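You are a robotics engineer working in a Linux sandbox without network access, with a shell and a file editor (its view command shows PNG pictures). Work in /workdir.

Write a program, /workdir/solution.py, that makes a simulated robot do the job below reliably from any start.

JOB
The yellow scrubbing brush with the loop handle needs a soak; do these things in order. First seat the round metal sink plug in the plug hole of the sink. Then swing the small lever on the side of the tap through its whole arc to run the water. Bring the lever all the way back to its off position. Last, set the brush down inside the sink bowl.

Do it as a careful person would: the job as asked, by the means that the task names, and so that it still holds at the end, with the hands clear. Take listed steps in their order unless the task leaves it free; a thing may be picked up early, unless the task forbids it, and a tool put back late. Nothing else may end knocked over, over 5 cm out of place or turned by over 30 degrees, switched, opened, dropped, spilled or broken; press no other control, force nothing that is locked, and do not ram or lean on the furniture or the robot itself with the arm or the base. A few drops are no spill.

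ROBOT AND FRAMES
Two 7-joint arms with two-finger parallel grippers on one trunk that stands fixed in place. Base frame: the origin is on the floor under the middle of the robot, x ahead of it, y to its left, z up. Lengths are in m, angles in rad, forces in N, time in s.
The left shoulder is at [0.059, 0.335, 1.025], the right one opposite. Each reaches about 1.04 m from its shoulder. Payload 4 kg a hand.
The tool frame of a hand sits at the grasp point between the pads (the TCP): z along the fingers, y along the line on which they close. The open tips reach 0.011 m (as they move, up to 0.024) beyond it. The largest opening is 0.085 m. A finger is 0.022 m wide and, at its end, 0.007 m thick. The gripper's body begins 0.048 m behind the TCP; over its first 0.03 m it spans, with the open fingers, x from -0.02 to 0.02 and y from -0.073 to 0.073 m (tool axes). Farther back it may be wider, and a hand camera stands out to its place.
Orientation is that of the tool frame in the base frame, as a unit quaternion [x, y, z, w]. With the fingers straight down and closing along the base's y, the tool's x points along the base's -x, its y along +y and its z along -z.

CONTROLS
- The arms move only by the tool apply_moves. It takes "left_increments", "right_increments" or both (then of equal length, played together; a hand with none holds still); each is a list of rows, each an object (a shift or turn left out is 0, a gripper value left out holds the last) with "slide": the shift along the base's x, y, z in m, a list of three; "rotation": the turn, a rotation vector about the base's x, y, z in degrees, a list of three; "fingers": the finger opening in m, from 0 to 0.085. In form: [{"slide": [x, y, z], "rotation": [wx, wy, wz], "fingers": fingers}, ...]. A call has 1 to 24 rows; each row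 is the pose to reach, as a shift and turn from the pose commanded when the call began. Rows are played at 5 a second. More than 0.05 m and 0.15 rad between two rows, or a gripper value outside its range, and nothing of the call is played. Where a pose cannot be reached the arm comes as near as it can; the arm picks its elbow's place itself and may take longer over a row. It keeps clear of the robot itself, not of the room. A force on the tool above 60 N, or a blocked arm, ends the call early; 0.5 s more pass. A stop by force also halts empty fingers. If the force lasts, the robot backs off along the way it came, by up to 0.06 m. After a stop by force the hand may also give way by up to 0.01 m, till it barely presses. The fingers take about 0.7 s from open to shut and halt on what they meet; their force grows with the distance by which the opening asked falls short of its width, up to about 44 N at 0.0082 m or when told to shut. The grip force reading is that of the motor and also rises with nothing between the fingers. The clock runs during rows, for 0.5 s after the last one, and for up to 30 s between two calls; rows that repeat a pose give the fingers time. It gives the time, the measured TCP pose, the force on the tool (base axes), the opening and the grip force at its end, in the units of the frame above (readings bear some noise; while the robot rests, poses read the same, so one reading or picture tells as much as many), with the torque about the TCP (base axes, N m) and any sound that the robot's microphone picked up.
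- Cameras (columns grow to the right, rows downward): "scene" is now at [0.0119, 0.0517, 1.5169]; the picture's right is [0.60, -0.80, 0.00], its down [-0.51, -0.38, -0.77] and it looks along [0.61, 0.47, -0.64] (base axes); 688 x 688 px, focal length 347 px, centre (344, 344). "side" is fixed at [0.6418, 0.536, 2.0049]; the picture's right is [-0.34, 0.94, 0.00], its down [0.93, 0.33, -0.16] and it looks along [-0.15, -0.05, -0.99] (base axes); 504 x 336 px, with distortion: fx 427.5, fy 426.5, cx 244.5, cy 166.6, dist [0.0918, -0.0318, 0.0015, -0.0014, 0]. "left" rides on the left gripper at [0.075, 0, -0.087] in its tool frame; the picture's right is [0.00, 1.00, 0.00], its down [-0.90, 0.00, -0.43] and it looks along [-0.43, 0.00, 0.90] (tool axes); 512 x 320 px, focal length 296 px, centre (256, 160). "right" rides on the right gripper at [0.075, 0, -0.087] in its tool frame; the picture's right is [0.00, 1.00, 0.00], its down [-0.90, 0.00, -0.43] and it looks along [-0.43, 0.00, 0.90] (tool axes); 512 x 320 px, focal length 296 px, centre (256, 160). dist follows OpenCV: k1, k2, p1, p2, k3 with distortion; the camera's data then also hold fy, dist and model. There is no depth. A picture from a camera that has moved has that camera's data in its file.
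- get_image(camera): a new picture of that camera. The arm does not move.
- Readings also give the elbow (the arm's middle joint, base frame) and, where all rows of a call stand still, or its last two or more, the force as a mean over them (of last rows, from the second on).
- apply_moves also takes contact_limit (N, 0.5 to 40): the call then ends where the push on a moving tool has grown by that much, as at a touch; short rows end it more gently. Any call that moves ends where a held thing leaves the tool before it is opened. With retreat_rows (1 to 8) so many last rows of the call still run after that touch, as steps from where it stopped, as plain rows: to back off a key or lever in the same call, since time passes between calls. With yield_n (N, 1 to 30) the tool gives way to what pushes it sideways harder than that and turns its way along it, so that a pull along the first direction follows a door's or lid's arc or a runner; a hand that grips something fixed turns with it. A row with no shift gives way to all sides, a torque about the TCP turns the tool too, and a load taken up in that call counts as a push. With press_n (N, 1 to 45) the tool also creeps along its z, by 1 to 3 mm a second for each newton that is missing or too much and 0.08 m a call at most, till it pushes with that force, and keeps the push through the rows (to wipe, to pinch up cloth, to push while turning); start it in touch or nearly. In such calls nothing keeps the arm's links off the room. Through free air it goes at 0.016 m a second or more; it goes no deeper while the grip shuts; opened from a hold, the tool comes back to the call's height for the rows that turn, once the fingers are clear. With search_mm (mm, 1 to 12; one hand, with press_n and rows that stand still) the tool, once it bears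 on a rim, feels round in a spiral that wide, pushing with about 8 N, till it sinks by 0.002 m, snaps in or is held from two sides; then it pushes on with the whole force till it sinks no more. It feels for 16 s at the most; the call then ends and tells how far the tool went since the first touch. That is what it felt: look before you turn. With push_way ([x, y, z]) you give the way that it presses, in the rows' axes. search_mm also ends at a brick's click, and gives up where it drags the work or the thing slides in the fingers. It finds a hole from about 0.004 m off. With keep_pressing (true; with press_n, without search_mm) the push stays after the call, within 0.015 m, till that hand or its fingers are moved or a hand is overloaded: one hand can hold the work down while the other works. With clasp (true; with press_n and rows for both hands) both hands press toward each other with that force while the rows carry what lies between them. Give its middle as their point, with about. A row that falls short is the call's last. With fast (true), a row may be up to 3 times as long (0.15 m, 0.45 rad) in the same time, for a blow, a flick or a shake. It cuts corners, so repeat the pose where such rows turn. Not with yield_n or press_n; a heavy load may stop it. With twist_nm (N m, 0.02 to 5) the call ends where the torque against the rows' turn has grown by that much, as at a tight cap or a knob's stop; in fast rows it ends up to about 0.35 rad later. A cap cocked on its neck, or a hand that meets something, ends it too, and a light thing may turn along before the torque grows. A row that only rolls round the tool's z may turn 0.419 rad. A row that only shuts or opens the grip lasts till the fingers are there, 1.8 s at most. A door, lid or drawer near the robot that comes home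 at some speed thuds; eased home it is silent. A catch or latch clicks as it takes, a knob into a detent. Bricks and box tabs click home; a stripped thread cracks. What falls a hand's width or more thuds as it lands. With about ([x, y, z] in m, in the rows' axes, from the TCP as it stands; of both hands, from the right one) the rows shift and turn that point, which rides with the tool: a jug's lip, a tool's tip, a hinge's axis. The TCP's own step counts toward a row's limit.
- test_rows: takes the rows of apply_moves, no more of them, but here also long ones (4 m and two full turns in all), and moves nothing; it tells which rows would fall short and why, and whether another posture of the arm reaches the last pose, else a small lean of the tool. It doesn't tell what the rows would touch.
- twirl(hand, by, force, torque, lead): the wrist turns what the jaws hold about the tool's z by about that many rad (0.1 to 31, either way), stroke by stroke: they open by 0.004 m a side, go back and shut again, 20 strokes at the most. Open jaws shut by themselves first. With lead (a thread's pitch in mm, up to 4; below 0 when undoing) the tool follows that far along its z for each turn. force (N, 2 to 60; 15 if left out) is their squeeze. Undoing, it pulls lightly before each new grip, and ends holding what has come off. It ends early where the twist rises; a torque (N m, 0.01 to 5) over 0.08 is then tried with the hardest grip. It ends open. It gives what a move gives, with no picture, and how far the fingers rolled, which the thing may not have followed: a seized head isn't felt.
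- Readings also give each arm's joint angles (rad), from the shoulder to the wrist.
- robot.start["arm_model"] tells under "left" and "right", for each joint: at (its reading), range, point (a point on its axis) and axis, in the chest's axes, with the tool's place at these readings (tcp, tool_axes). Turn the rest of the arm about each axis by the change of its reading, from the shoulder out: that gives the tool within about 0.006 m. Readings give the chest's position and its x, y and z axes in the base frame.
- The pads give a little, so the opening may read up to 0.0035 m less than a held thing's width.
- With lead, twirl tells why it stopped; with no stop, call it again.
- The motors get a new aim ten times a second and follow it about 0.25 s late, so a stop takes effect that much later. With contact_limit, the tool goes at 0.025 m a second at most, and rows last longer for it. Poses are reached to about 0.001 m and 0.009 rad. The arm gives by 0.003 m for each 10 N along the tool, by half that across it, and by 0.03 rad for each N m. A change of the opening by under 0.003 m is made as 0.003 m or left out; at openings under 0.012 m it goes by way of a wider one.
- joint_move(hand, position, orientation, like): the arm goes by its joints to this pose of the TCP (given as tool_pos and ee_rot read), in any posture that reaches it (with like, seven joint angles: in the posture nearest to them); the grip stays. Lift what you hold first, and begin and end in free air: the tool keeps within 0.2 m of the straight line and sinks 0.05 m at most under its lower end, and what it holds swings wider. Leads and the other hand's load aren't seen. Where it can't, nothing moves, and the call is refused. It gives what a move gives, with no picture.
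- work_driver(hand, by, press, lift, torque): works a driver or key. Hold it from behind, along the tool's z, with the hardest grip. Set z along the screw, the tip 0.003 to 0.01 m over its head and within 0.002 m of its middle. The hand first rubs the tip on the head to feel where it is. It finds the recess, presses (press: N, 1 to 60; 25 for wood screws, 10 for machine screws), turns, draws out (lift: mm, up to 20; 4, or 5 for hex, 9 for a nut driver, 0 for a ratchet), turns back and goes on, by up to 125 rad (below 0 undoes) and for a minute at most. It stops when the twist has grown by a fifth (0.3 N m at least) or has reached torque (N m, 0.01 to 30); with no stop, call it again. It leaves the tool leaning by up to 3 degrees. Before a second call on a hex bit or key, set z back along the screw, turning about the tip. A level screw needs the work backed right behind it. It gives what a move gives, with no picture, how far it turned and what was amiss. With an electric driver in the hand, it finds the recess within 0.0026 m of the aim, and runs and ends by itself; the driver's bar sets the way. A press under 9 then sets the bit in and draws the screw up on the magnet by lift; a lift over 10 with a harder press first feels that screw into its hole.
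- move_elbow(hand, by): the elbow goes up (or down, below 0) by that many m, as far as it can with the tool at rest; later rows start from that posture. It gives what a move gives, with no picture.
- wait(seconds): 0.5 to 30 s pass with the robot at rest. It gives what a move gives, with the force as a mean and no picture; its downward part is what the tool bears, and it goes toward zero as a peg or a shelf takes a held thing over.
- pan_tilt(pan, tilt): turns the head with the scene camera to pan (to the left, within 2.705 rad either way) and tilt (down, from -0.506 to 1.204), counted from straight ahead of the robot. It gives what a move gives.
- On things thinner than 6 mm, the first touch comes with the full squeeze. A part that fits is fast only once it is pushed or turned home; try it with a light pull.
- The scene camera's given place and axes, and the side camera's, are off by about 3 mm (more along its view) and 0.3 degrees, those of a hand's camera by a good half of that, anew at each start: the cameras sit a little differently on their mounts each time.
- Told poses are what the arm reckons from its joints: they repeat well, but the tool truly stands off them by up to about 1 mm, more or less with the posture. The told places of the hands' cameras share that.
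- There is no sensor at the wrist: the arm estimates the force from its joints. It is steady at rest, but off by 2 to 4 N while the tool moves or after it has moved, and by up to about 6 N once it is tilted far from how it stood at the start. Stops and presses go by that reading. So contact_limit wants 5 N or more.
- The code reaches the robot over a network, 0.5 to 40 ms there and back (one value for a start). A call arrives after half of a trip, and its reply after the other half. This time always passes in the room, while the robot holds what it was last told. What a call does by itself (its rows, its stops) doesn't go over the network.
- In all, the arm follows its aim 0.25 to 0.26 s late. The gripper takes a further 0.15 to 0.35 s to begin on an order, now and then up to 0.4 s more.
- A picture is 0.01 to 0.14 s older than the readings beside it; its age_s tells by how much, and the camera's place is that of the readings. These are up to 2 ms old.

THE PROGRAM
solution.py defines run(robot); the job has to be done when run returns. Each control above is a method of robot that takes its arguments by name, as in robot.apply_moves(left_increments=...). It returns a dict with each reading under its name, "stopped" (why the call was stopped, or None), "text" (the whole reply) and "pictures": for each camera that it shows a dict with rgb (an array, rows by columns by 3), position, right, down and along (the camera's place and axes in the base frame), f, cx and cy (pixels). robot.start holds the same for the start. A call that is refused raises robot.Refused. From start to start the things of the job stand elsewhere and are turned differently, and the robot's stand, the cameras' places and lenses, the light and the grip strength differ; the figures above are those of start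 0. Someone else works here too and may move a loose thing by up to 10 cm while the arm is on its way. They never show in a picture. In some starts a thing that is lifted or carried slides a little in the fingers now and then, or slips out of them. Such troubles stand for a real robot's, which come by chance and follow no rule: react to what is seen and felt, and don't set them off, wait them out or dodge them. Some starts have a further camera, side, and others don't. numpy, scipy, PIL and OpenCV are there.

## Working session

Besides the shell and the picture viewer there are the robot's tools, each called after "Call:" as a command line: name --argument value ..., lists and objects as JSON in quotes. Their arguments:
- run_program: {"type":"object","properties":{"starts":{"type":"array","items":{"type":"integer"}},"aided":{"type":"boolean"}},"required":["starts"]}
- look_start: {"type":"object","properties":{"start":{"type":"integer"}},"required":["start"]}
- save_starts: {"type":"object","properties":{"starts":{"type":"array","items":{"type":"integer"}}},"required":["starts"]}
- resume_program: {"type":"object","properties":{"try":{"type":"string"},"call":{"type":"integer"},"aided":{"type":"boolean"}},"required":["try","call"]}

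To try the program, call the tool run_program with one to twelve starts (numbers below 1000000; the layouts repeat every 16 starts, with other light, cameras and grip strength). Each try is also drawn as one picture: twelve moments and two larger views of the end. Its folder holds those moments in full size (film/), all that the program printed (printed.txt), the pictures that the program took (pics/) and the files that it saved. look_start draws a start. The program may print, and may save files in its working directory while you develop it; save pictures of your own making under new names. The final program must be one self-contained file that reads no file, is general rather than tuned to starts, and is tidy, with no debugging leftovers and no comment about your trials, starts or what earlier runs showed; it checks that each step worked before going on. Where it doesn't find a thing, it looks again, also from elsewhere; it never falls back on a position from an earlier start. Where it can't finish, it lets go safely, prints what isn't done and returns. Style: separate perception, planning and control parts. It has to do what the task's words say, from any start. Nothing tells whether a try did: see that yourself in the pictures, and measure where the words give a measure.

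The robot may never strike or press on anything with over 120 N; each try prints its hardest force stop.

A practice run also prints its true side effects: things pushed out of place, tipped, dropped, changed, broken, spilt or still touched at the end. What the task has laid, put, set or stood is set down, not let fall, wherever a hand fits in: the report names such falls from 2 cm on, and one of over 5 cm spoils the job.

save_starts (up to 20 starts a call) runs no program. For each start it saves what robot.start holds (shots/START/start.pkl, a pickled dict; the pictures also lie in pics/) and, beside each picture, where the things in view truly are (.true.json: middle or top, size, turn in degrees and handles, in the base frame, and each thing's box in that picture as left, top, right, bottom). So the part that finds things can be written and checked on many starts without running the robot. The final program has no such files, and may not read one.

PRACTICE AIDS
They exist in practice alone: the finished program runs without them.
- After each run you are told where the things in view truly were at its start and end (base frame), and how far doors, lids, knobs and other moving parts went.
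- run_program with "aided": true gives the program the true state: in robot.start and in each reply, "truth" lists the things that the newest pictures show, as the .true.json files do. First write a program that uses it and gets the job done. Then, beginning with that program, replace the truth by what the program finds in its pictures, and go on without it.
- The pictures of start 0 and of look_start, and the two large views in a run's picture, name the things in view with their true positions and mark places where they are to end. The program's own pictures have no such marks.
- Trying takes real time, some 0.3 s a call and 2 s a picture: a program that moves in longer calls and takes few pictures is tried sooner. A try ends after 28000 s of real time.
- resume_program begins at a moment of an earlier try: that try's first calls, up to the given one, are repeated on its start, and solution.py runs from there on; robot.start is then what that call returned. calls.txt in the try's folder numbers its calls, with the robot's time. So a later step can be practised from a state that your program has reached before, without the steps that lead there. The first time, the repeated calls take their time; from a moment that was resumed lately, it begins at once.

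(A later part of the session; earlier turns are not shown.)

```bash
cd /workdir && sed -n 1,420p solution.py
```

```text
"""Plug the sink, run the tap, shut it again and set the scrubbing brush in the bowl.

The parts, in order: geometry, the shapes of the things and of the hand, perception, planning,
control, and the job that ties them together. The left arm does the work.
"""
import contextlib
import itertools
from collections import namedtuple

import cv2
import numpy as np
from scipy.spatial.transform import Rotation

# ======================================================================================
# Geometry
# ======================================================================================

X, Y, UP = np.eye(3)
rad = np.radians


class Trouble(Exception):
    """A step could not be carried out."""


class Pose(namedtuple("Pose", "p R")):
    """A place and an orientation in the base frame."""

    def at(self, local):
        return self.p + np.asarray(local, float) @ self.R.T

    def local(self, points):
        return (np.asarray(points, float) - self.p) @ self.R

    def shifted(self, by):
        return Pose(self.p + by, self.R)

    def backed(self, distance):
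        return self.shifted(-distance * self.R[:, 2])

    def times(self, other):
        return Pose(self.at(other.p), self.R @ other.R)

    def inverse(self):
        return Pose(-self.p @ self.R, self.R.T)


def length(v):
    return np.linalg.norm(v, axis=-1)


def unit(v):
    v = np.asarray(v, float)
    return v / np.maximum(length(v), 1e-9)[..., None]


def turn(axis, angle):
    """The rotation matrix, or matrices, about a unit axis."""
    return Rotation.from_rotvec(np.multiply.outer(angle, axis)).as_matrix()


def rotation_vector(matrix):
    return Rotation.from_matrix(matrix).as_rotvec()


def heading(angle):
    return np.stack([np.cos(angle), np.sin(angle), 0 * angle], -1)


def bearing(v):
    return np.arctan2(v[..., 1], v[..., 0])


def axes_from(z, x_hint):
    z = unit(z)
    x = unit(x_hint - z * (x_hint @ z))
    return np.column_stack([x, np.cross(z, x), z])


def grid(*axes):
    return np.stack(np.meshgrid(*axes, indexing="ij"), -1).reshape(-1, len(axes))


def distinct(places, apart):
    """Those of the places that lie apart from all the ones before them."""
    return [place for i, place in enumerate(places) if all(length(place - other) > apart for other in places[:i])]


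def polyline(corners, spacing):
    """Evenly spaced points along a chain of corners, and the chain's direction at each."""
    corners = np.asarray(corners, float)
    steps = np.diff(corners, axis=0)
    run = np.concatenate([[0], np.cumsum(length(steps))])
    count = max(1, round(run[-1] / spacing))
    where = (np.arange(count) + 0.5) * run[-1] / count
    piece = np.searchsorted(run, where) - 1
    tangents = unit(steps[piece])
    return corners[piece] + tangents * (where - run[piece])[:, None], tangents


def climb(score, start, steps, rounds=4):
    """Pattern search for the nearest peak; score takes a batch of parameter rows."""
    best, steps = np.array(start, float), np.array(steps, float)
    free = np.eye(len(best))[steps > 0]
    pairs = [a + s * b for a, b in itertools.combinations(free, 2) for s in (1, -1)]
    moves = np.array(list(free) + pairs)
    moves = np.vstack([np.zeros(len(best)), moves, -moves])
    for _ in range(rounds):
        for _ in range(12):
            values = score(best + moves * steps)
            winner = int(np.argmax(values))
            if winner == 0:
                break
            best += moves[winner] * steps
        steps /= 2
    return best, float(values[winner])


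# ======================================================================================
# Shapes. Sizes only: where the things stand is found in the pictures.
# ======================================================================================

# An outline is a set of points with a direction each. A point with a radius lies on the axis
# of a round part and stands for the silhouette that far to one side of it.
Outline = namedtuple("Outline", "points tangents radii")


def joined(*outlines):
    return Outline(*(np.concatenate(column) for column in zip(*outlines)))


def edge(corners, spacing):
    points, tangents = polyline(corners, spacing)
    return Outline(points, tangents, np.zeros(len(points)))


def tube(corners, radius, spacing):
    points, tangents, ones = edge(corners, spacing)
    return joined(*(Outline(points, tangents, ones + side * radius) for side in (1, -1)))


def ring(radius, height, count):
    around = np.arange(count) * 2 * np.pi / count
    return Outline(radius * heading(around) + height * UP, heading(around + np.pi / 2), np.zeros(count))


def moved(outline, pose):
    return Outline(pose.at(outline.points), outline.tangents @ pose.R.T, outline.radii)


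def rounded_box(half_width, front, back, corner, height):
    """The corners of a closed rounded rectangle, beginning at its front right."""
    centres = [(half_width - corner, front + corner), (half_width - corner, back - corner),
               (corner - half_width, back - corner), (corner - half_width, front + corner)]
    arcs = [np.array([x, y, height]) + corner * heading(rad(np.linspace(-90, 0, 5) + 90 * i))
            for i, (x, y) in enumerate(centres)]
    return np.vstack(arcs + [arcs[0][:1]])


# The sink's frame: origin in the middle of the plug hole, x to the right, y towards the wall.
USUAL_WORKTOP_HEIGHT = 0.9
BOWL_DEPTH = 0.170
BOWL_HALF_WIDTH, BOWL_FRONT, BOWL_BACK, BOWL_CORNER = 0.214, -0.2035, 0.141, 0.04
WORKTOP_FRONT, WALL = -0.345, 0.275
SINK_OUTLINE = joined(
    edge(rounded_box(0.2675, -0.253, 0.254, 0.02, BOWL_DEPTH + 0.001), 0.025),
    edge(rounded_box(0.233, -0.2165, 0.154, 0.048, BOWL_DEPTH), 0.02),
    edge(rounded_box(BOWL_HALF_WIDTH, BOWL_FRONT, BOWL_BACK, BOWL_CORNER, 0.003)[4:16], 0.025))
FLANGE_OUTLINE = ring(0.045, 0, 40)
DRAIN_OUTLINE = joined(FLANGE_OUTLINE, ring(0.0303, 0.001, 40), ring(0.02, 0.002, 24))
DRAIN_GAP, AROUND_DRAIN = ring(0.025, 0.001, 36), ring(0.054, 0, 36)

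# The tap's frame: origin where its upright axis meets the lever's axis, axes as the sink's.
TAP_ON_SINK = np.array([0, 0.205, 0.222])
TAP_OUTLINE = joined(
    tube([[0, 0, -0.038], [0, 0, 0.022]], 0.0195, 0.006),
    tube([[0, 0, 0.042], [0, 0, 0.19]], 0.01, 0.008),
    tube([[0.024, 0, 0], [0.066, 0, 0]], 0.017, 0.005),
    ring(0.0265, -0.05, 16))
SPOUT_AXIS = np.array([[0, 0.095 * (np.cos(a) - 1), 0.205 + 0.095 * np.sin(a)]
                       for a in rad(np.linspace(0, 180, 13))] + [[0, -0.19, 0.15]])
SPOUT_OUTLINE = tube(SPOUT_AXIS, 0.01, 0.01)
LEVER_FOOT, LEVER_TIP = np.array([0.0577, 0, 0.02]), np.array([0.064, 0, 0.1045])
LEVER_GRIP, LEVER_ARC = np.array([0.0622, 0, 0.081]), rad(40)
LEVER_OUTLINE = joined(tube([LEVER_FOOT, LEVER_TIP], 0.0046, 0.004),
                       moved(ring(0.0049, 0, 24), Pose(LEVER_TIP, np.eye(3))))

# The plug's frame: origin in the middle of its underside.
PLUG_RADIUS = 0.034
KNOB = np.array([0, 0, 0.022])
PLUG_RIM = ring(PLUG_RADIUS, 0.002, 48)
PLUG_OUTLINE = joined(PLUG_RIM, ring(0.027, 0.006, 24), ring(0.01, 0.022, 16))

# The brush's frame: origin under its middle, x towards its nose.
BRUSH_PLAN = np.array([[x, side * y, 0] for side in (1, -1) for x, y in (
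    (-0.08, 0.0145), (-0.072, 0.023), (0.0385, 0.031), (0.053, 0.027), (0.0805, 0.006))])
BRUSH_PLATE = np.vstack([BRUSH_PLAN + 0.024 * UP, BRUSH_PLAN + 0.035 * UP])
BRISTLES = np.vstack([BRUSH_PLAN * [0.92, 0.92, 0], BRUSH_PLAN * [0.9, 0.85, 0] + 0.024 * UP])
HANDLE_AXIS = np.array([[-0.0645, 0, 0.037], [-0.062, 0, 0.0665], [-0.0515, 0, 0.0745],
                        [0.0375, 0, 0.0745], [0.049, 0, 0.0615], [0.055, 0, 0.037]])
HANDLE_SECTION = [0.0105, 0.014, 0.009] * unit([c for c in itertools.product((-1, 0, 1), repeat=3) if any(c)])
YELLOW_PARTS = [BRUSH_PLATE] + [np.vstack([a + HANDLE_SECTION, b + HANDLE_SECTION])
                                for a, b in zip(HANDLE_AXIS, HANDLE_AXIS[1:])]
BRUSH_CORNERS = np.vstack(YELLOW_PARTS + [BRISTLES])
BRUSH_GRIP = np.array([0, 0, 0.0735])
BRUSH_MIDDLE = np.array([0, 0, 0.045])
BRUSH_ROLLS, LEANING_ROLLS = rad([0, 107, -107]), rad([20, -20, 80, -80])

# Bodies for clearance: rows of x, y, z, radius.
LEVER_BODY = np.array([[*point, 0.015] for point in np.linspace(LEVER_FOOT, LEVER_TIP, 5)])
PLUG_BODY = np.array([[*(0.026 * heading(a) + 0.008 * UP), 0.008] for a in rad(np.arange(0, 360, 45))]
                     + [[*KNOB, 0.01]])
BRUSH_BODY = np.array([[x, y, z, 0.018] for x in np.linspace(-0.063, 0.063, 6) for y in (-0.013, 0.013)
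                       for z in (0.018, 0.03)] + [[x, 0, 0.07, 0.015] for x in np.linspace(-0.055, 0.04, 6)])

UPPER_ARM, FOREARM, WRIST_TO_TCP = 0.421, 0.314, 0.31
HAND_CAMERA, HAND_CAMERA_SLANT = np.array([0.075, 0, -0.087]), np.arcsin(0.43)


def finger_body(opening):
    pad = opening / 2 + 0.006
    tip = 0.0235 - 0.0125 * (opening / 0.085) ** 2
    return np.array([[x, side * y, z, r] for side in (1, -1) for x, y, z, r in (
        (0.005, pad, tip - 0.006, 0.007), (-0.005, pad, tip - 0.006, 0.007), (0, pad + 0.002, tip - 0.02, 0.012),
        (0, pad + 0.004, tip - 0.034, 0.014), (0, pad + 0.01, tip - 0.05, 0.02),
        (0, 0.035 + opening / 5, -0.058, 0.023))])


def hand_body(opening):
    return np.vstack([finger_body(opening), [
        [0, 0, -0.09, 0.044], [0, 0, -0.135, 0.047], [0, 0, -0.18, 0.048], [0, 0, -0.225, 0.048],
        [0, 0, -0.265, 0.058], [0, 0, -0.31, 0.068], [0.08, 0, -0.098, 0.035], [0.05, 0, -0.115, 0.025],
        [0.06, 0.026, -0.163, 0.03], [0.06, -0.026, -0.163, 0.03]]])


def arm_body(shoulder, elbow, wrist):
    share = np.linspace(0, 1, 6)[:, None]
    centres = np.vstack([shoulder + (elbow - shoulder) * share[2:], elbow + (wrist - elbow) * share[1:-1]])
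    return np.column_stack([centres, np.full(len(centres), 0.065)])


def placed(body, pose):
    return np.column_stack([pose.at(body[:, :3]), body[:, 3]])


# ======================================================================================
# Perception
# ======================================================================================

class Picture:
    """One camera picture, with the parts that the robot's own body hides marked as unseen."""

    def __init__(self, shot, own_body=()):
        self.rgb = np.ascontiguousarray(shot["rgb"], np.uint8)
        self.camera = Pose(np.array(shot["position"], float),
                           np.column_stack([shot["right"], shot["down"], shot["along"]]))
        self.focal = float(shot["f"])
        self.centre = np.array([shot["cx"], shot["cy"]], float) - 0.5
        self.seen = np.zeros(self.rgb.shape[:2], np.uint8)
        self.seen[2:-2, 2:-2] = 1
        self._hide(own_body)
        self._edges = {}
        self._yellow = None

    def _hide(self, spheres):
        rows, columns = np.indices(self.seen.shape)
        rays = self.rays(np.stack([columns, rows], -1)).astype(np.float32)
        for *centre, radius in spheres:
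            towards = centre - self.camera.p
            if length(towards) > 1.2 * radius:
                self.seen[rays @ towards.astype(np.float32) > np.sqrt(towards @ towards - radius ** 2)] = 0

    def project(self, points):
        local = self.camera.local(points)
        return self.centre + self.focal * local[..., :2] / np.maximum(local[..., 2:], 1e-3)

    def rays(self, pixels):
        flat = (np.asarray(pixels, float) - self.centre) / self.focal
        return unit(np.concatenate([flat, np.ones_like(flat[..., :1])], -1) @ self.camera.R.T)

    def on_level(self, pixels, height):
        """Where the rays through these pixels meet a level plane."""
        rays = self.rays(pixels)
        return self.camera.p + rays * (height - self.camera.p[2]) / np.minimum(rays[..., 2:], -1e-3)

    def pixel_size(self, point):
        return length(point - self.camera.p) / self.focal

    @staticmethod
    def read(image, pixels):
        """An image's values at these pixels, zero outside of it."""
        flat = np.clip(pixels, -1e4, 1e4).astype(np.float32).reshape(-1, 2)
        padded = np.pad(flat, ((0, -len(flat) % 512), (0, 0))).reshape(-1, 512, 2)
        values = cv2.remap(image, padded, None, cv2.INTER_LINEAR).reshape((-1,) + image.shape[2:])
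        return values[:len(flat)].reshape(pixels.shape[:-1] + image.shape[2:])

    def sees(self, points):
        return self.read(self.seen, self.project(points)) > 0

    def edges(self, blur):
        """Per pixel: the edge direction as a doubled angle, weighted by clarity, and whether it is seen."""
        if 0 not in self._edges:
            grey = cv2.GaussianBlur(self.rgb.mean(2, dtype=np.float32), (0, 0), 0.7)
            gx, gy = cv2.Sobel(grey, -1, 1, 0) / 8, cv2.Sobel(grey, -1, 0, 1) / 8
            energy = gx * gx + gy * gy
            grain = max(1.5, 6 * np.percentile(energy, 50))
            weight = self.seen / (0.5 * energy + 0.5 * cv2.GaussianBlur(energy, (0, 0), 2.5) + grain)
            self._edges[0] = np.dstack([(gx * gx - gy * gy) * weight, 2 * gx * gy * weight]).astype(np.float32)
        if blur not in self._edges:
            self._edges[blur] = cv2.GaussianBlur(self._edges[0], (0, 0), blur)
        return np.dstack([self._edges[blur], self.seen])

    def yellow(self):
        """Per pixel: how surely it has the brush's strong yellow, from 0 to 1."""
        if self._yellow is None:
            rgb = cv2.GaussianBlur(self.rgb.astype(np.float32), (0, 0), 0.7)
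            low, high = rgb.min(2), rgb.max(2)
            pale = (low > 0.74 * high) & (high > 70) & (high < 250) & (self.seen > 0)
            if pale.sum() > 500:
                white = np.median(rgb[pale] / high[pale, None], 0)
                rgb = rgb / white
            red, green, blue = np.moveaxis(rgb + 4, 2, 0)
            strength = np.clip(((red - blue) / red - 0.24) / 0.14, 0, 1)
            hue = (green - blue) / np.maximum(red - blue, 1)
            self._yellow = (strength * np.clip((0.3 - np.abs(hue - 0.76)) / 0.1, 0, 1)
                            * np.clip((red - 25) / 20, 0, 1)).astype(np.float32)
        return self._yellow


def outline_match(pictures, outline, places, turns, blur):
    """How well the pictures' edges follow an outline, for a batch of poses: near 0 by chance, about 1 at best."""
    points = places[:, None] + outline.points @ np.swapaxes(turns, -1, -2)
    tangents = np.broadcast_to(outline.tangents @ np.swapaxes(turns, -1, -2), points.shape)
    total, count = 0, 0
    for picture in pictures:
        contour = points
        if outline.radii.any():
            contour = points + outline.radii[:, None] * unit(np.cross(tangents, points - picture.camera.p))
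        pixels = picture.project(contour)
        dx, dy = np.moveaxis(unit(picture.project(contour + 1e-3 * tangents) - pixels), -1, 0)
        a, b, seen = np.moveaxis(picture.read(picture.edges(blur), pixels), -1, 0)
        total = total + (seen * (a * (dy * dy - dx * dx) - 2 * b * dx * dy)).sum(-1)
        count = count + seen.sum(-1)
    return total / np.maximum(count, 0.5 * len(pictures) * len(outline.points))


def pose_rows(rows):
    """Places and orientations from rows of x, y, z, yaw, pitch, roll."""
    return rows[:, :3], Rotation.from_euler("ZYX", rows[:, 3:6]).as_matrix()


def row_of(pose):
    return np.concatenate([pose.p, Rotation.from_matrix(pose.R).as_euler("ZYX")])


def pose_of(row):
    places, turns = pose_rows(np.array([row]))
    return Pose(places[0], turns[0])


def fit_outline(pictures, outline, pose, free, blurs=(3, 1.5, 0.7)):
    """Move a pose till the outline lies on the edges; free marks which of x, y, z, yaw, pitch, roll may change."""
    row = row_of(pose)
    pixel = min(picture.pixel_size(pose.p) for picture in pictures)
    size = length(outline.points).max()
    scale = np.array(free) * pixel * np.array([1, 1, 1, 1 / size, 1 / size, 1 / size])
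    for blur in blurs:
        row, match = climb(lambda rows: outline_match(pictures, outline, *pose_rows(rows), blur),
                           row, scale * blur, rounds=3)
    return pose_of(row), match


def best_places(pictures, outline, places, orientation, blur, count, apart):
    """The few distinct places among many at which an outline matches best."""
    values = np.concatenate([outline_match(pictures, outline, places[i:i + 2000], orientation, blur)
                             for i in range(0, len(places), 2000)] or [np.zeros(0)])
    found = []
    while len(found) < count and len(values) and values.max() > 0:
        found.append(places[np.argmax(values)])
        values[length(places - found[-1]) < apart] = 0
    return found


def level_patch(centre, reach, spacing):
    side = np.arange(-reach, reach + 1e-6, spacing)
    return centre + grid(side, side, [0.0])


def room_direction(picture, height):
    """The direction, within a quarter turn, in which the long level edges of the room run."""
    lines = cv2.createLineSegmentDetector().detect(cv2.cvtColor(picture.rgb, cv2.COLOR_RGB2GRAY))[0]
    if lines is None:
        return 0.0
    pixels = lines.reshape(-1, 2, 2)
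    ends = picture.on_level(pixels, height)
    near = (length(ends - picture.camera.p).max(1) < 1.6) & picture.sees(ends.mean(1))
    weights = near * length(pixels[:, 1] - pixels[:, 0])
    angles = rad(np.arange(0, 90, 0.5))
    votes = np.exp(60 * (np.cos(4 * (bearing(ends[:, 1] - ends[:, 0]) - angles[:, None])) - 1)) @ weights
    return angles[np.argmax(votes)]


WHOLE_SINK = joined(SINK_OUTLINE, ring(0.045, 0, 16), ring(0.0303, 0.001, 16),
                    moved(TAP_OUTLINE, Pose(TAP_ON_SINK, np.eye(3))))


def find_sink(picture):
    """The sink's pose, and its match, from one overview picture."""
    square = room_direction(picture, USUAL_WORKTOP_HEIGHT)
    places = level_patch((USUAL_WORKTOP_HEIGHT - BOWL_DEPTH) * UP, 1.3, 0.012)
    places = places[(length(places[:, :2]) > 0.4) & (length(places[:, :2]) < 1.3) & picture.sees(places)]
    fits = []
    for yaw in square + rad([0, 90, 180, 270]):
        orientation = turn(UP, yaw)
        facing = places[unit(places * [1, 1, 0]) @ orientation[:, 1] > 0.5]
        for place in best_places([picture], SINK_OUTLINE, facing, orientation, 3, 3, 0.04):
            fits.append(fit_outline([picture], WHOLE_SINK, Pose(place, orientation), (1, 1, 1, 1, 0, 0)))
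    return max(fits, key=lambda fit: fit[1], default=(None, 0))
```

Call:
run_program --starts '[224,225,226,227,228,229,230,231]' --aided false

```text
start 224: the program ran to its end; ended at 151 s after 96 calls; force stops 0; side effects: none; picture: runs/027_start224/film.png
truly, at the start (base frame, m): plug middle [0.561, 0.433, 0.923], turned -93.0 degrees; kitchen sink plug hole top [0.398, 0.766, 0.74], turned -45.0 degrees; tap lever middle [0.585, 0.869, 0.982], turned to -0.0 degrees (shut 0.0, open 40.0); scrubbing brush middle [0.68, 0.12, 0.952], turned -15.0 degrees; sink bowl inside top [0.377, 0.745, 0.74], turned -45.0 degrees; sponge middle [0.669, 0.298, 0.926]; tap spout middle [0.51, 0.84, 1.182], turned to 20.0 degrees (shut 0.0, open 60.0)
truly, at the end (base frame, m): plug middle [0.398, 0.766, 0.754], turned -59.0 degrees; kitchen sink plug hole top [0.398, 0.766, 0.74], turned -45.0 degrees; tap lever middle [0.585, 0.869, 0.982], turned to -0.0 degrees (shut 0.0, open 40.0); scrubbing brush middle [0.386, 0.645, 0.782], turned 151.0 degrees; sink bowl inside top [0.377, 0.745, 0.74], turned -45.0 degrees; pump valve middle [0.364, -0.673, 0.99], turned to -0.0 degrees (shut 0.0, open 90.0); tap spout middle [0.51, 0.84, 1.182], turned to 20.0 degrees (shut 0.0, open 60.0)
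truly, parts that move: tap lever turns from 0 (shut) to 40 (open) degrees: -0 at the start, -0 to 40 on the way, -0 at the end; tap spout turns from 0 (shut) to 60 (open) degrees: 20 at the start, 20 to 20 on the way, 20 at the end; top drawer slides from 0 (shut) to 475 (open) mm: 0 at the start, 0 to 0 on the way, 0 at the end; right kitchen window bolt slides from 0 (shut) to 26 (open) mm: -0 at the start, -0 to -0 on the way, -0 at the end; left kitchen window bolt slides from 0 (shut) to 26 (open) mm: -0 at the start, -0 to -0 on the way, -0 at the end; second drawer slides from 0 (shut) to 475 (open) mm: 0 at the start, 0 to 0 on the way, 0 at the end; right sink cupboard door turns from 0 (shut) to 94 (open) degrees: 0 at the start, 0 to 0 on the way, 0 at the end; pump valve turns from 0 (shut) to 90 (open) degrees: -0 at the start, -0 to -0 on the way, -0 at the end
The plug is pressed in 0.7 mm off centre and holds under a light pull.
The lever is against its stop at 41 degrees.
The lever is against its stop at 1 degrees.
The brush rests in the bowl.
The job is done.

start 225: the program ran to its end; ended at 155 s after 101 calls; force stops 0; side effects: none; picture: runs/027_start225/film.png
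truly, at the start (base frame, m): plug middle [0.444, 0.277, 0.923], turned 31.0 degrees; kitchen sink plug hole top [0.398, 0.766, 0.74], turned -45.0 degrees; tap lever middle [0.585, 0.869, 0.982], turned to -0.0 degrees (shut 0.0, open 40.0); scrubbing brush middle [0.589, 0.181, 0.952], turned -70.0 degrees; sink bowl inside top [0.377, 0.745, 0.74], turned -45.0 degrees; tap spout middle [0.51, 0.84, 1.182], turned to 20.0 degrees (shut 0.0, open 60.0); sponge middle [0.683, 0.262, 0.926]
truly, at the end (base frame, m): plug middle [0.398, 0.766, 0.754], turned 106.0 degrees; kitchen sink plug hole top [0.398, 0.766, 0.74], turned -45.0 degrees; tap lever middle [0.585, 0.869, 0.982], turned to -0.0 degrees (shut 0.0, open 40.0); scrubbing brush middle [0.385, 0.644, 0.782], turned -29.0 degrees; sink bowl inside top [0.377, 0.745, 0.74], turned -45.0 degrees; pump valve middle [0.364, -0.673, 0.99], turned to -0.0 degrees (shut 0.0, open 90.0); tap spout middle [0.51, 0.84, 1.182], turned to 20.0 degrees (shut 0.0, open 60.0)
truly, parts that move: tap lever turns from 0 (shut) to 40 (open) degrees: -0 at the start, -0 to 40 on the way, -0 at the end; tap spout turns from 0 (shut) to 60 (open) degrees: 20 at the start, 20 to 20 on the way, 20 at the end; top drawer slides from 0 (shut) to 475 (open) mm: 0 at the start, 0 to 0 on the way, 0 at the end; right kitchen window bolt slides from 0 (shut) to 26 (open) mm: -0 at the start, -0 to -0 on the way, -0 at the end; left kitchen window bolt slides from 0 (shut) to 26 (open) mm: -0 at the start, -0 to -0 on the way, -0 at the end; second drawer slides from 0 (shut) to 475 (open) mm: 0 at the start, 0 to 0 on the way, 0 at the end; right sink cupboard door turns from 0 (shut) to 94 (open) degrees: 0 at the start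, 0 to 0 on the way, 0 at the end; pump valve turns from 0 (shut) to 90 (open) degrees: -0 at the start, -0 to -0 on the way, -0 at the end
The plug is pressed in 0.4 mm off centre and holds under a light pull.
The lever is against its stop at 40 degrees.
The lever is against its stop at 1 degrees.
The brush rests in the bowl.
The job is done.

start 226: the program ran to its end; ended at 143 s after 95 calls; force stops 0; side effects: none; picture: runs/027_start226/film.png
truly, at the start (base frame, m): plug middle [0.467, 0.382, 0.923], turned -5.0 degrees; kitchen sink plug hole top [0.398, 0.766, 0.74], turned -45.0 degrees; tap lever middle [0.585, 0.869, 0.982], turned to -0.0 degrees (shut 0.0, open 40.0); scrubbing brush middle [0.54, 0.227, 0.952], turned -104.0 degrees; sink bowl inside top [0.377, 0.745, 0.74], turned -45.0 degrees; tap spout middle [0.51, 0.84, 1.182], turned to 20.0 degrees (shut 0.0, open 60.0)
truly, at the end (base frame, m): plug middle [0.396, 0.765, 0.754], turned 54.0 degrees; kitchen sink plug hole top [0.398, 0.766, 0.74], turned -45.0 degrees; tap lever middle [0.585, 0.869, 0.982], turned to -0.0 degrees (shut 0.0, open 40.0); scrubbing brush middle [0.384, 0.642, 0.782], turned -30.0 degrees; sink bowl inside top [0.377, 0.745, 0.74], turned -45.0 degrees; pump valve middle [0.364, -0.673, 0.99], turned to -0.0 degrees (shut 0.0, open 90.0); tap spout middle [0.51, 0.84, 1.182], turned to 20.0 degrees (shut 0.0, open 60.0)
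truly, parts that move: tap lever turns from 0 (shut) to 40 (open) degrees: -0 at the start, -0 to 40 on the way, -0 at the end; tap spout turns from 0 (shut) to 60 (open) degrees: 20 at the start, 20 to 20 on the way, 20 at the end; right kitchen window bolt slides from 0 (shut) to 26 (open) mm: -0 at the start, -0 to -0 on the way, -0 at the end; left kitchen window bolt slides from 0 (shut) to 26 (open) mm: -0 at the start, -0 to -0 on the way, -0 at the end; top drawer slides from 0 (shut) to 475 (open) mm: 0 at the start, 0 to 0 on the way, 0 at the end; right sink cupboard door turns from 0 (shut) to 94 (open) degrees: 0 at the start, 0 to 0 on the way, 0 at the end; pump valve turns from 0 (shut) to 90 (open) degrees: -0 at the start, -0 to -0 on the way, -0 at the end
The plug is pressed in 2.0 mm off centre and holds under a light pull.
The lever is against its stop at 40 degrees.
The lever is against its stop at 0 degrees.
The brush rests in the bowl.
The job is done.

start 227: the program ran to its end; ended at 152 s after 100 calls; force stops 0; side effects: none; picture: runs/027_start227/film.png
truly, at the start (base frame, m): plug middle [0.501, 0.477, 0.923], turned -120.0 degrees; kitchen sink plug hole top [0.363, 0.801, 0.74], turned -45.0 degrees; tap lever middle [0.55, 0.904, 0.982], turned to -0.0 degrees (shut 0.0, open 40.0); scrubbing brush middle [0.54, 0.242, 0.952], turned -21.0 degrees; sink bowl inside top [0.342, 0.78, 0.74], turned -45.0 degrees; sponge middle [0.653, 0.354, 0.926]
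truly, at the end (base frame, m): plug middle [0.362, 0.801, 0.754], turned -84.0 degrees; kitchen sink plug hole top [0.363, 0.801, 0.74], turned -45.0 degrees; tap lever middle [0.55, 0.904, 0.982], turned to -0.0 degrees (shut 0.0, open 40.0); scrubbing brush middle [0.24, 0.786, 0.782], turned 90.0 degrees; sink bowl inside top [0.342, 0.78, 0.74], turned -45.0 degrees; pump valve middle [0.329, -0.637, 0.99], turned to -0.0 degrees (shut 0.0, open 90.0); tap spout middle [0.475, 0.876, 1.182], turned to 20.0 degrees (shut 0.0, open 60.0)
truly, parts that move: tap lever turns from 0 (shut) to 40 (open) degrees: -0 at the start, -0 to 40 on the way, -0 at the end; tap spout turns from 0 (shut) to 60 (open) degrees: 20 at the start, 20 to 20 on the way, 20 at the end; top drawer slides from 0 (shut) to 475 (open) mm: 0 at the start, 0 to 0 on the way, 0 at the end; right kitchen window bolt slides from 0 (shut) to 26 (open) mm: -0 at the start, -0 to -0 on the way, -0 at the end; left kitchen window bolt slides from 0 (shut) to 26 (open) mm: -0 at the start, -0 to -0 on the way, -0 at the end; second drawer slides from 0 (shut) to 475 (open) mm: 0 at the start, 0 to 0 on the way, 0 at the end; left sink cupboard door turns from 0 (shut) to 94 (open) degrees: 0 at the start, 0 to 0 on the way, 0 at the end; pump valve turns from 0 (shut) to 90 (open) degrees: -0 at the start, -0 to -0 on the way, -0 at the end
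The plug is pressed in 0.3 mm off centre and holds under a light pull.
The lever is against its stop at 41 degrees.
The lever is against its stop at 0 degrees.
The brush rests in the bowl.
The job is done.

start 228: the program ran to its end; ended at 159 s after 111 calls; force stops 0; side effects: none; picture: runs/027_start228/film.png
truly, at the start (base frame, m): plug middle [0.601, 0.385, 0.923], turned -14.0 degrees; kitchen sink plug hole top [0.398, 0.766, 0.74], turned -45.0 degrees; tap lever middle [0.585, 0.869, 0.982], turned to -0.0 degrees (shut 0.0, open 40.0); scrubbing brush middle [0.464, 0.294, 0.952], turned -66.0 degrees; sink bowl inside top [0.377, 0.745, 0.74], turned -45.0 degrees; tap spout middle [0.51, 0.84, 1.182], turned to 20.0 degrees (shut 0.0, open 60.0); sponge middle [0.681, 0.31, 0.926]
truly, at the end (base frame, m): plug middle [0.397, 0.765, 0.754], turned 31.0 degrees; kitchen sink plug hole top [0.398, 0.766, 0.74], turned -45.0 degrees; tap lever middle [0.585, 0.869, 0.982], turned to -0.0 degrees (shut 0.0, open 40.0); scrubbing brush middle [0.383, 0.644, 0.782], turned -31.0 degrees; sink bowl inside top [0.377, 0.745, 0.74], turned -45.0 degrees; pump valve middle [0.364, -0.673, 0.99], turned to -0.0 degrees (shut 0.0, open 90.0); tap spout middle [0.51, 0.84, 1.182], turned to 20.0 degrees (shut 0.0, open 60.0)
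truly, parts that move: tap lever turns from 0 (shut) to 40 (open) degrees: -0 at the start, -0 to 40 on the way, -0 at the end; tap spout turns from 0 (shut) to 60 (open) degrees: 20 at the start, 20 to 20 on the way, 20 at the end; top drawer slides from 0 (shut) to 475 (open) mm: 0 at the start, 0 to 0 on the way, 0 at the end; second drawer slides from 0 (shut) to 475 (open) mm: 0 at the start, 0 to 0 on the way, 0 at the end; right kitchen window bolt slides from 0 (shut) to 26 (open) mm: -0 at the start, -0 to -0 on the way, -0 at the end; left kitchen window bolt slides from 0 (shut) to 26 (open) mm: -0 at the start, -0 to -0 on the way, -0 at the end; pump valve turns from 0 (shut) to 90 (open) degrees: -0 at the start, -0 to -0 on the way, -0 at the end
The plug is pressed in 1.2 mm off centre and holds under a light pull.
The lever is against its stop at 40 degrees.
The lever is against its stop at 0 degrees.
Trying the brush again; over the worktop, it slipped out of the fingers.
The brush rests in the bowl.
The job is done.

start 229: the program ran to its end; ended at 163 s after 111 calls; force stops 0; side effects: none; picture: runs/027_start229/film.png
truly, at the start (base frame, m): plug middle [0.602, 0.448, 0.923], turned -87.0 degrees; kitchen sink plug hole top [0.398, 0.766, 0.74], turned -45.0 degrees; tap lever middle [0.585, 0.869, 0.982], turned to -0.0 degrees (shut 0.0, open 40.0); scrubbing brush middle [0.45, 0.283, 0.952], turned 117.0 degrees; sink bowl inside top [0.377, 0.745, 0.74], turned -45.0 degrees; tap spout middle [0.51, 0.84, 1.182], turned to 20.0 degrees (shut 0.0, open 60.0)
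truly, at the end (base frame, m): plug middle [0.398, 0.766, 0.753], turned -55.0 degrees; kitchen sink plug hole top [0.398, 0.766, 0.74], turned -45.0 degrees; tap lever middle [0.585, 0.869, 0.982], turned to -0.0 degrees (shut 0.0, open 40.0); scrubbing brush middle [0.384, 0.644, 0.782], turned 150.0 degrees; sink bowl inside top [0.377, 0.745, 0.74], turned -45.0 degrees; pump valve middle [0.364, -0.673, 0.99], turned to -0.0 degrees (shut 0.0, open 90.0); tap spout middle [0.51, 0.84, 1.182], turned to 20.0 degrees (shut 0.0, open 60.0)
truly, parts that move: tap lever turns from 0 (shut) to 40 (open) degrees: -0 at the start, -0 to 40 on the way, -0 at the end; tap spout turns from 0 (shut) to 60 (open) degrees: 20 at the start, 20 to 20 on the way, 20 at the end; top drawer slides from 0 (shut) to 475 (open) mm: 0 at the start, 0 to 0 on the way, 0 at the end; right kitchen window bolt slides from 0 (shut) to 26 (open) mm: -0 at the start, -0 to -0 on the way, -0 at the end; left kitchen window bolt slides from 0 (shut) to 26 (open) mm: -0 at the start, -0 to -0 on the way, -0 at the end; right sink cupboard door turns from 0 (shut) to 94 (open) degrees: 0 at the start, 0 to 0 on the way, 0 at the end; pump valve turns from 0 (shut) to 90 (open) degrees: -0 at the start, -0 to -0 on the way, -0 at the end
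The plug is pressed in 0.3 mm off centre and gives under a light pull.
The lever is against its stop at 41 degrees.
The lever is against its stop at 0 degrees.
The brush rests in the bowl.
The job is done.

start 230: the program ran to its end; ended at 155 s after 100 calls; force stops 0; side effects: none; picture: runs/027_start230/film.png
truly, at the start (base frame, m): plug middle [0.489, 0.41, 0.923], turned 124.0 degrees; kitchen sink plug hole top [0.398, 0.766, 0.74], turned -45.0 degrees; tap lever middle [0.585, 0.869, 0.982], turned to -0.0 degrees (shut 0.0, open 40.0); scrubbing brush middle [0.608, 0.148, 0.952], turned -42.0 degrees; sink bowl inside top [0.377, 0.745, 0.74], turned -45.0 degrees; tap spout middle [0.51, 0.84, 1.182], turned to 20.0 degrees (shut 0.0, open 60.0); sponge middle [0.635, 0.264, 0.926]
truly, at the end (base frame, m): plug middle [0.397, 0.765, 0.754], turned 155.0 degrees; kitchen sink plug hole top [0.398, 0.766, 0.74], turned -45.0 degrees; tap lever middle [0.585, 0.869, 0.982], turned to -0.0 degrees (shut 0.0, open 40.0); scrubbing brush middle [0.323, 0.854, 0.782], turned 45.0 degrees; sink bowl inside top [0.377, 0.745, 0.74], turned -45.0 degrees; pump valve middle [0.364, -0.673, 0.99], turned to -0.0 degrees (shut 0.0, open 90.0); tap spout middle [0.51, 0.84, 1.182], turned to 20.0 degrees (shut 0.0, open 60.0)
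truly, parts that move: tap lever turns from 0 (shut) to 40 (open) degrees: -0 at the start, -0 to 40 on the way, -0 at the end; tap spout turns from 0 (shut) to 60 (open) degrees: 20 at the start, 20 to 20 on the way, 20 at the end; right kitchen window bolt slides from 0 (shut) to 26 (open) mm: -0 at the start, -0 to -0 on the way, -0 at the end; left kitchen window bolt slides from 0 (shut) to 26 (open) mm: -0 at the start, -0 to -0 on the way, -0 at the end; top drawer slides from 0 (shut) to 475 (open) mm: 0 at the start, 0 to 0 on the way, 0 at the end; second drawer slides from 0 (shut) to 475 (open) mm: 0 at the start, 0 to 0 on the way, 0 at the end; pump valve turns from 0 (shut) to 90 (open) degrees: -0 at the start, -0 to -0 on the way, -0 at the end
The plug is pressed in 1.2 mm off centre and holds under a light pull.
The lever is against its stop at 41 degrees.
The lever is against its stop at 0 degrees.
The brush rests in the bowl.
The job is done.

start 231: the program ran to its end; ended at 184 s after 111 calls; force stops 0; side effects: none; picture: runs/027_start231/film.png
truly, at the start (base frame, m): plug middle [0.515, 0.375, 0.923], turned 21.0 degrees; kitchen sink plug hole top [0.398, 0.766, 0.74], turned -45.0 degrees; tap lever middle [0.585, 0.869, 0.982], turned to -0.0 degrees (shut 0.0, open 40.0); scrubbing brush middle [0.618, 0.161, 0.952], turned 139.0 degrees; sink bowl inside top [0.377, 0.745, 0.74], turned -45.0 degrees; sponge middle [0.63, 0.315, 0.926]
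truly, at the end (base frame, m): plug middle [0.399, 0.765, 0.754], turned 64.0 degrees; kitchen sink plug hole top [0.398, 0.766, 0.74], turned -45.0 degrees; tap lever middle [0.585, 0.869, 0.982], turned to -0.0 degrees (shut 0.0, open 40.0); scrubbing brush middle [0.299, 0.823, 0.782], turned -105.0 degrees; sink bowl inside top [0.377, 0.745, 0.74], turned -45.0 degrees; pump valve middle [0.364, -0.673, 0.99], turned to -0.0 degrees (shut 0.0, open 90.0); tap spout middle [0.51, 0.84, 1.182], turned to 20.0 degrees (shut 0.0, open 60.0)
truly, parts that move: tap lever turns from 0 (shut) to 40 (open) degrees: -0 at the start, -0 to 40 on the way, -0 at the end; tap spout turns from 0 (shut) to 60 (open) degrees: 20 at the start, 20 to 20 on the way, 20 at the end; top drawer slides from 0 (shut) to 475 (open) mm: 0 at the start, 0 to 0 on the way, 0 at the end; right kitchen window bolt slides from 0 (shut) to 26 (open) mm: -0 at the start, -0 to -0 on the way, -0 at the end; left kitchen window bolt slides from 0 (shut) to 26 (open) mm: -0 at the start, -0 to -0 on the way, -0 at the end; second drawer slides from 0 (shut) to 475 (open) mm: 0 at the start, 0 to 0 on the way, 0 at the end; pump valve turns from 0 (shut) to 90 (open) degrees: -0 at the start, -0 to -0 on the way, -0 at the end
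The plug is pressed in 1.7 mm off centre and holds under a light pull.
The lever is against its stop at 40 degrees.
The lever is against its stop at 2 degrees.
The brush rests in the bowl.
The job is done.
```

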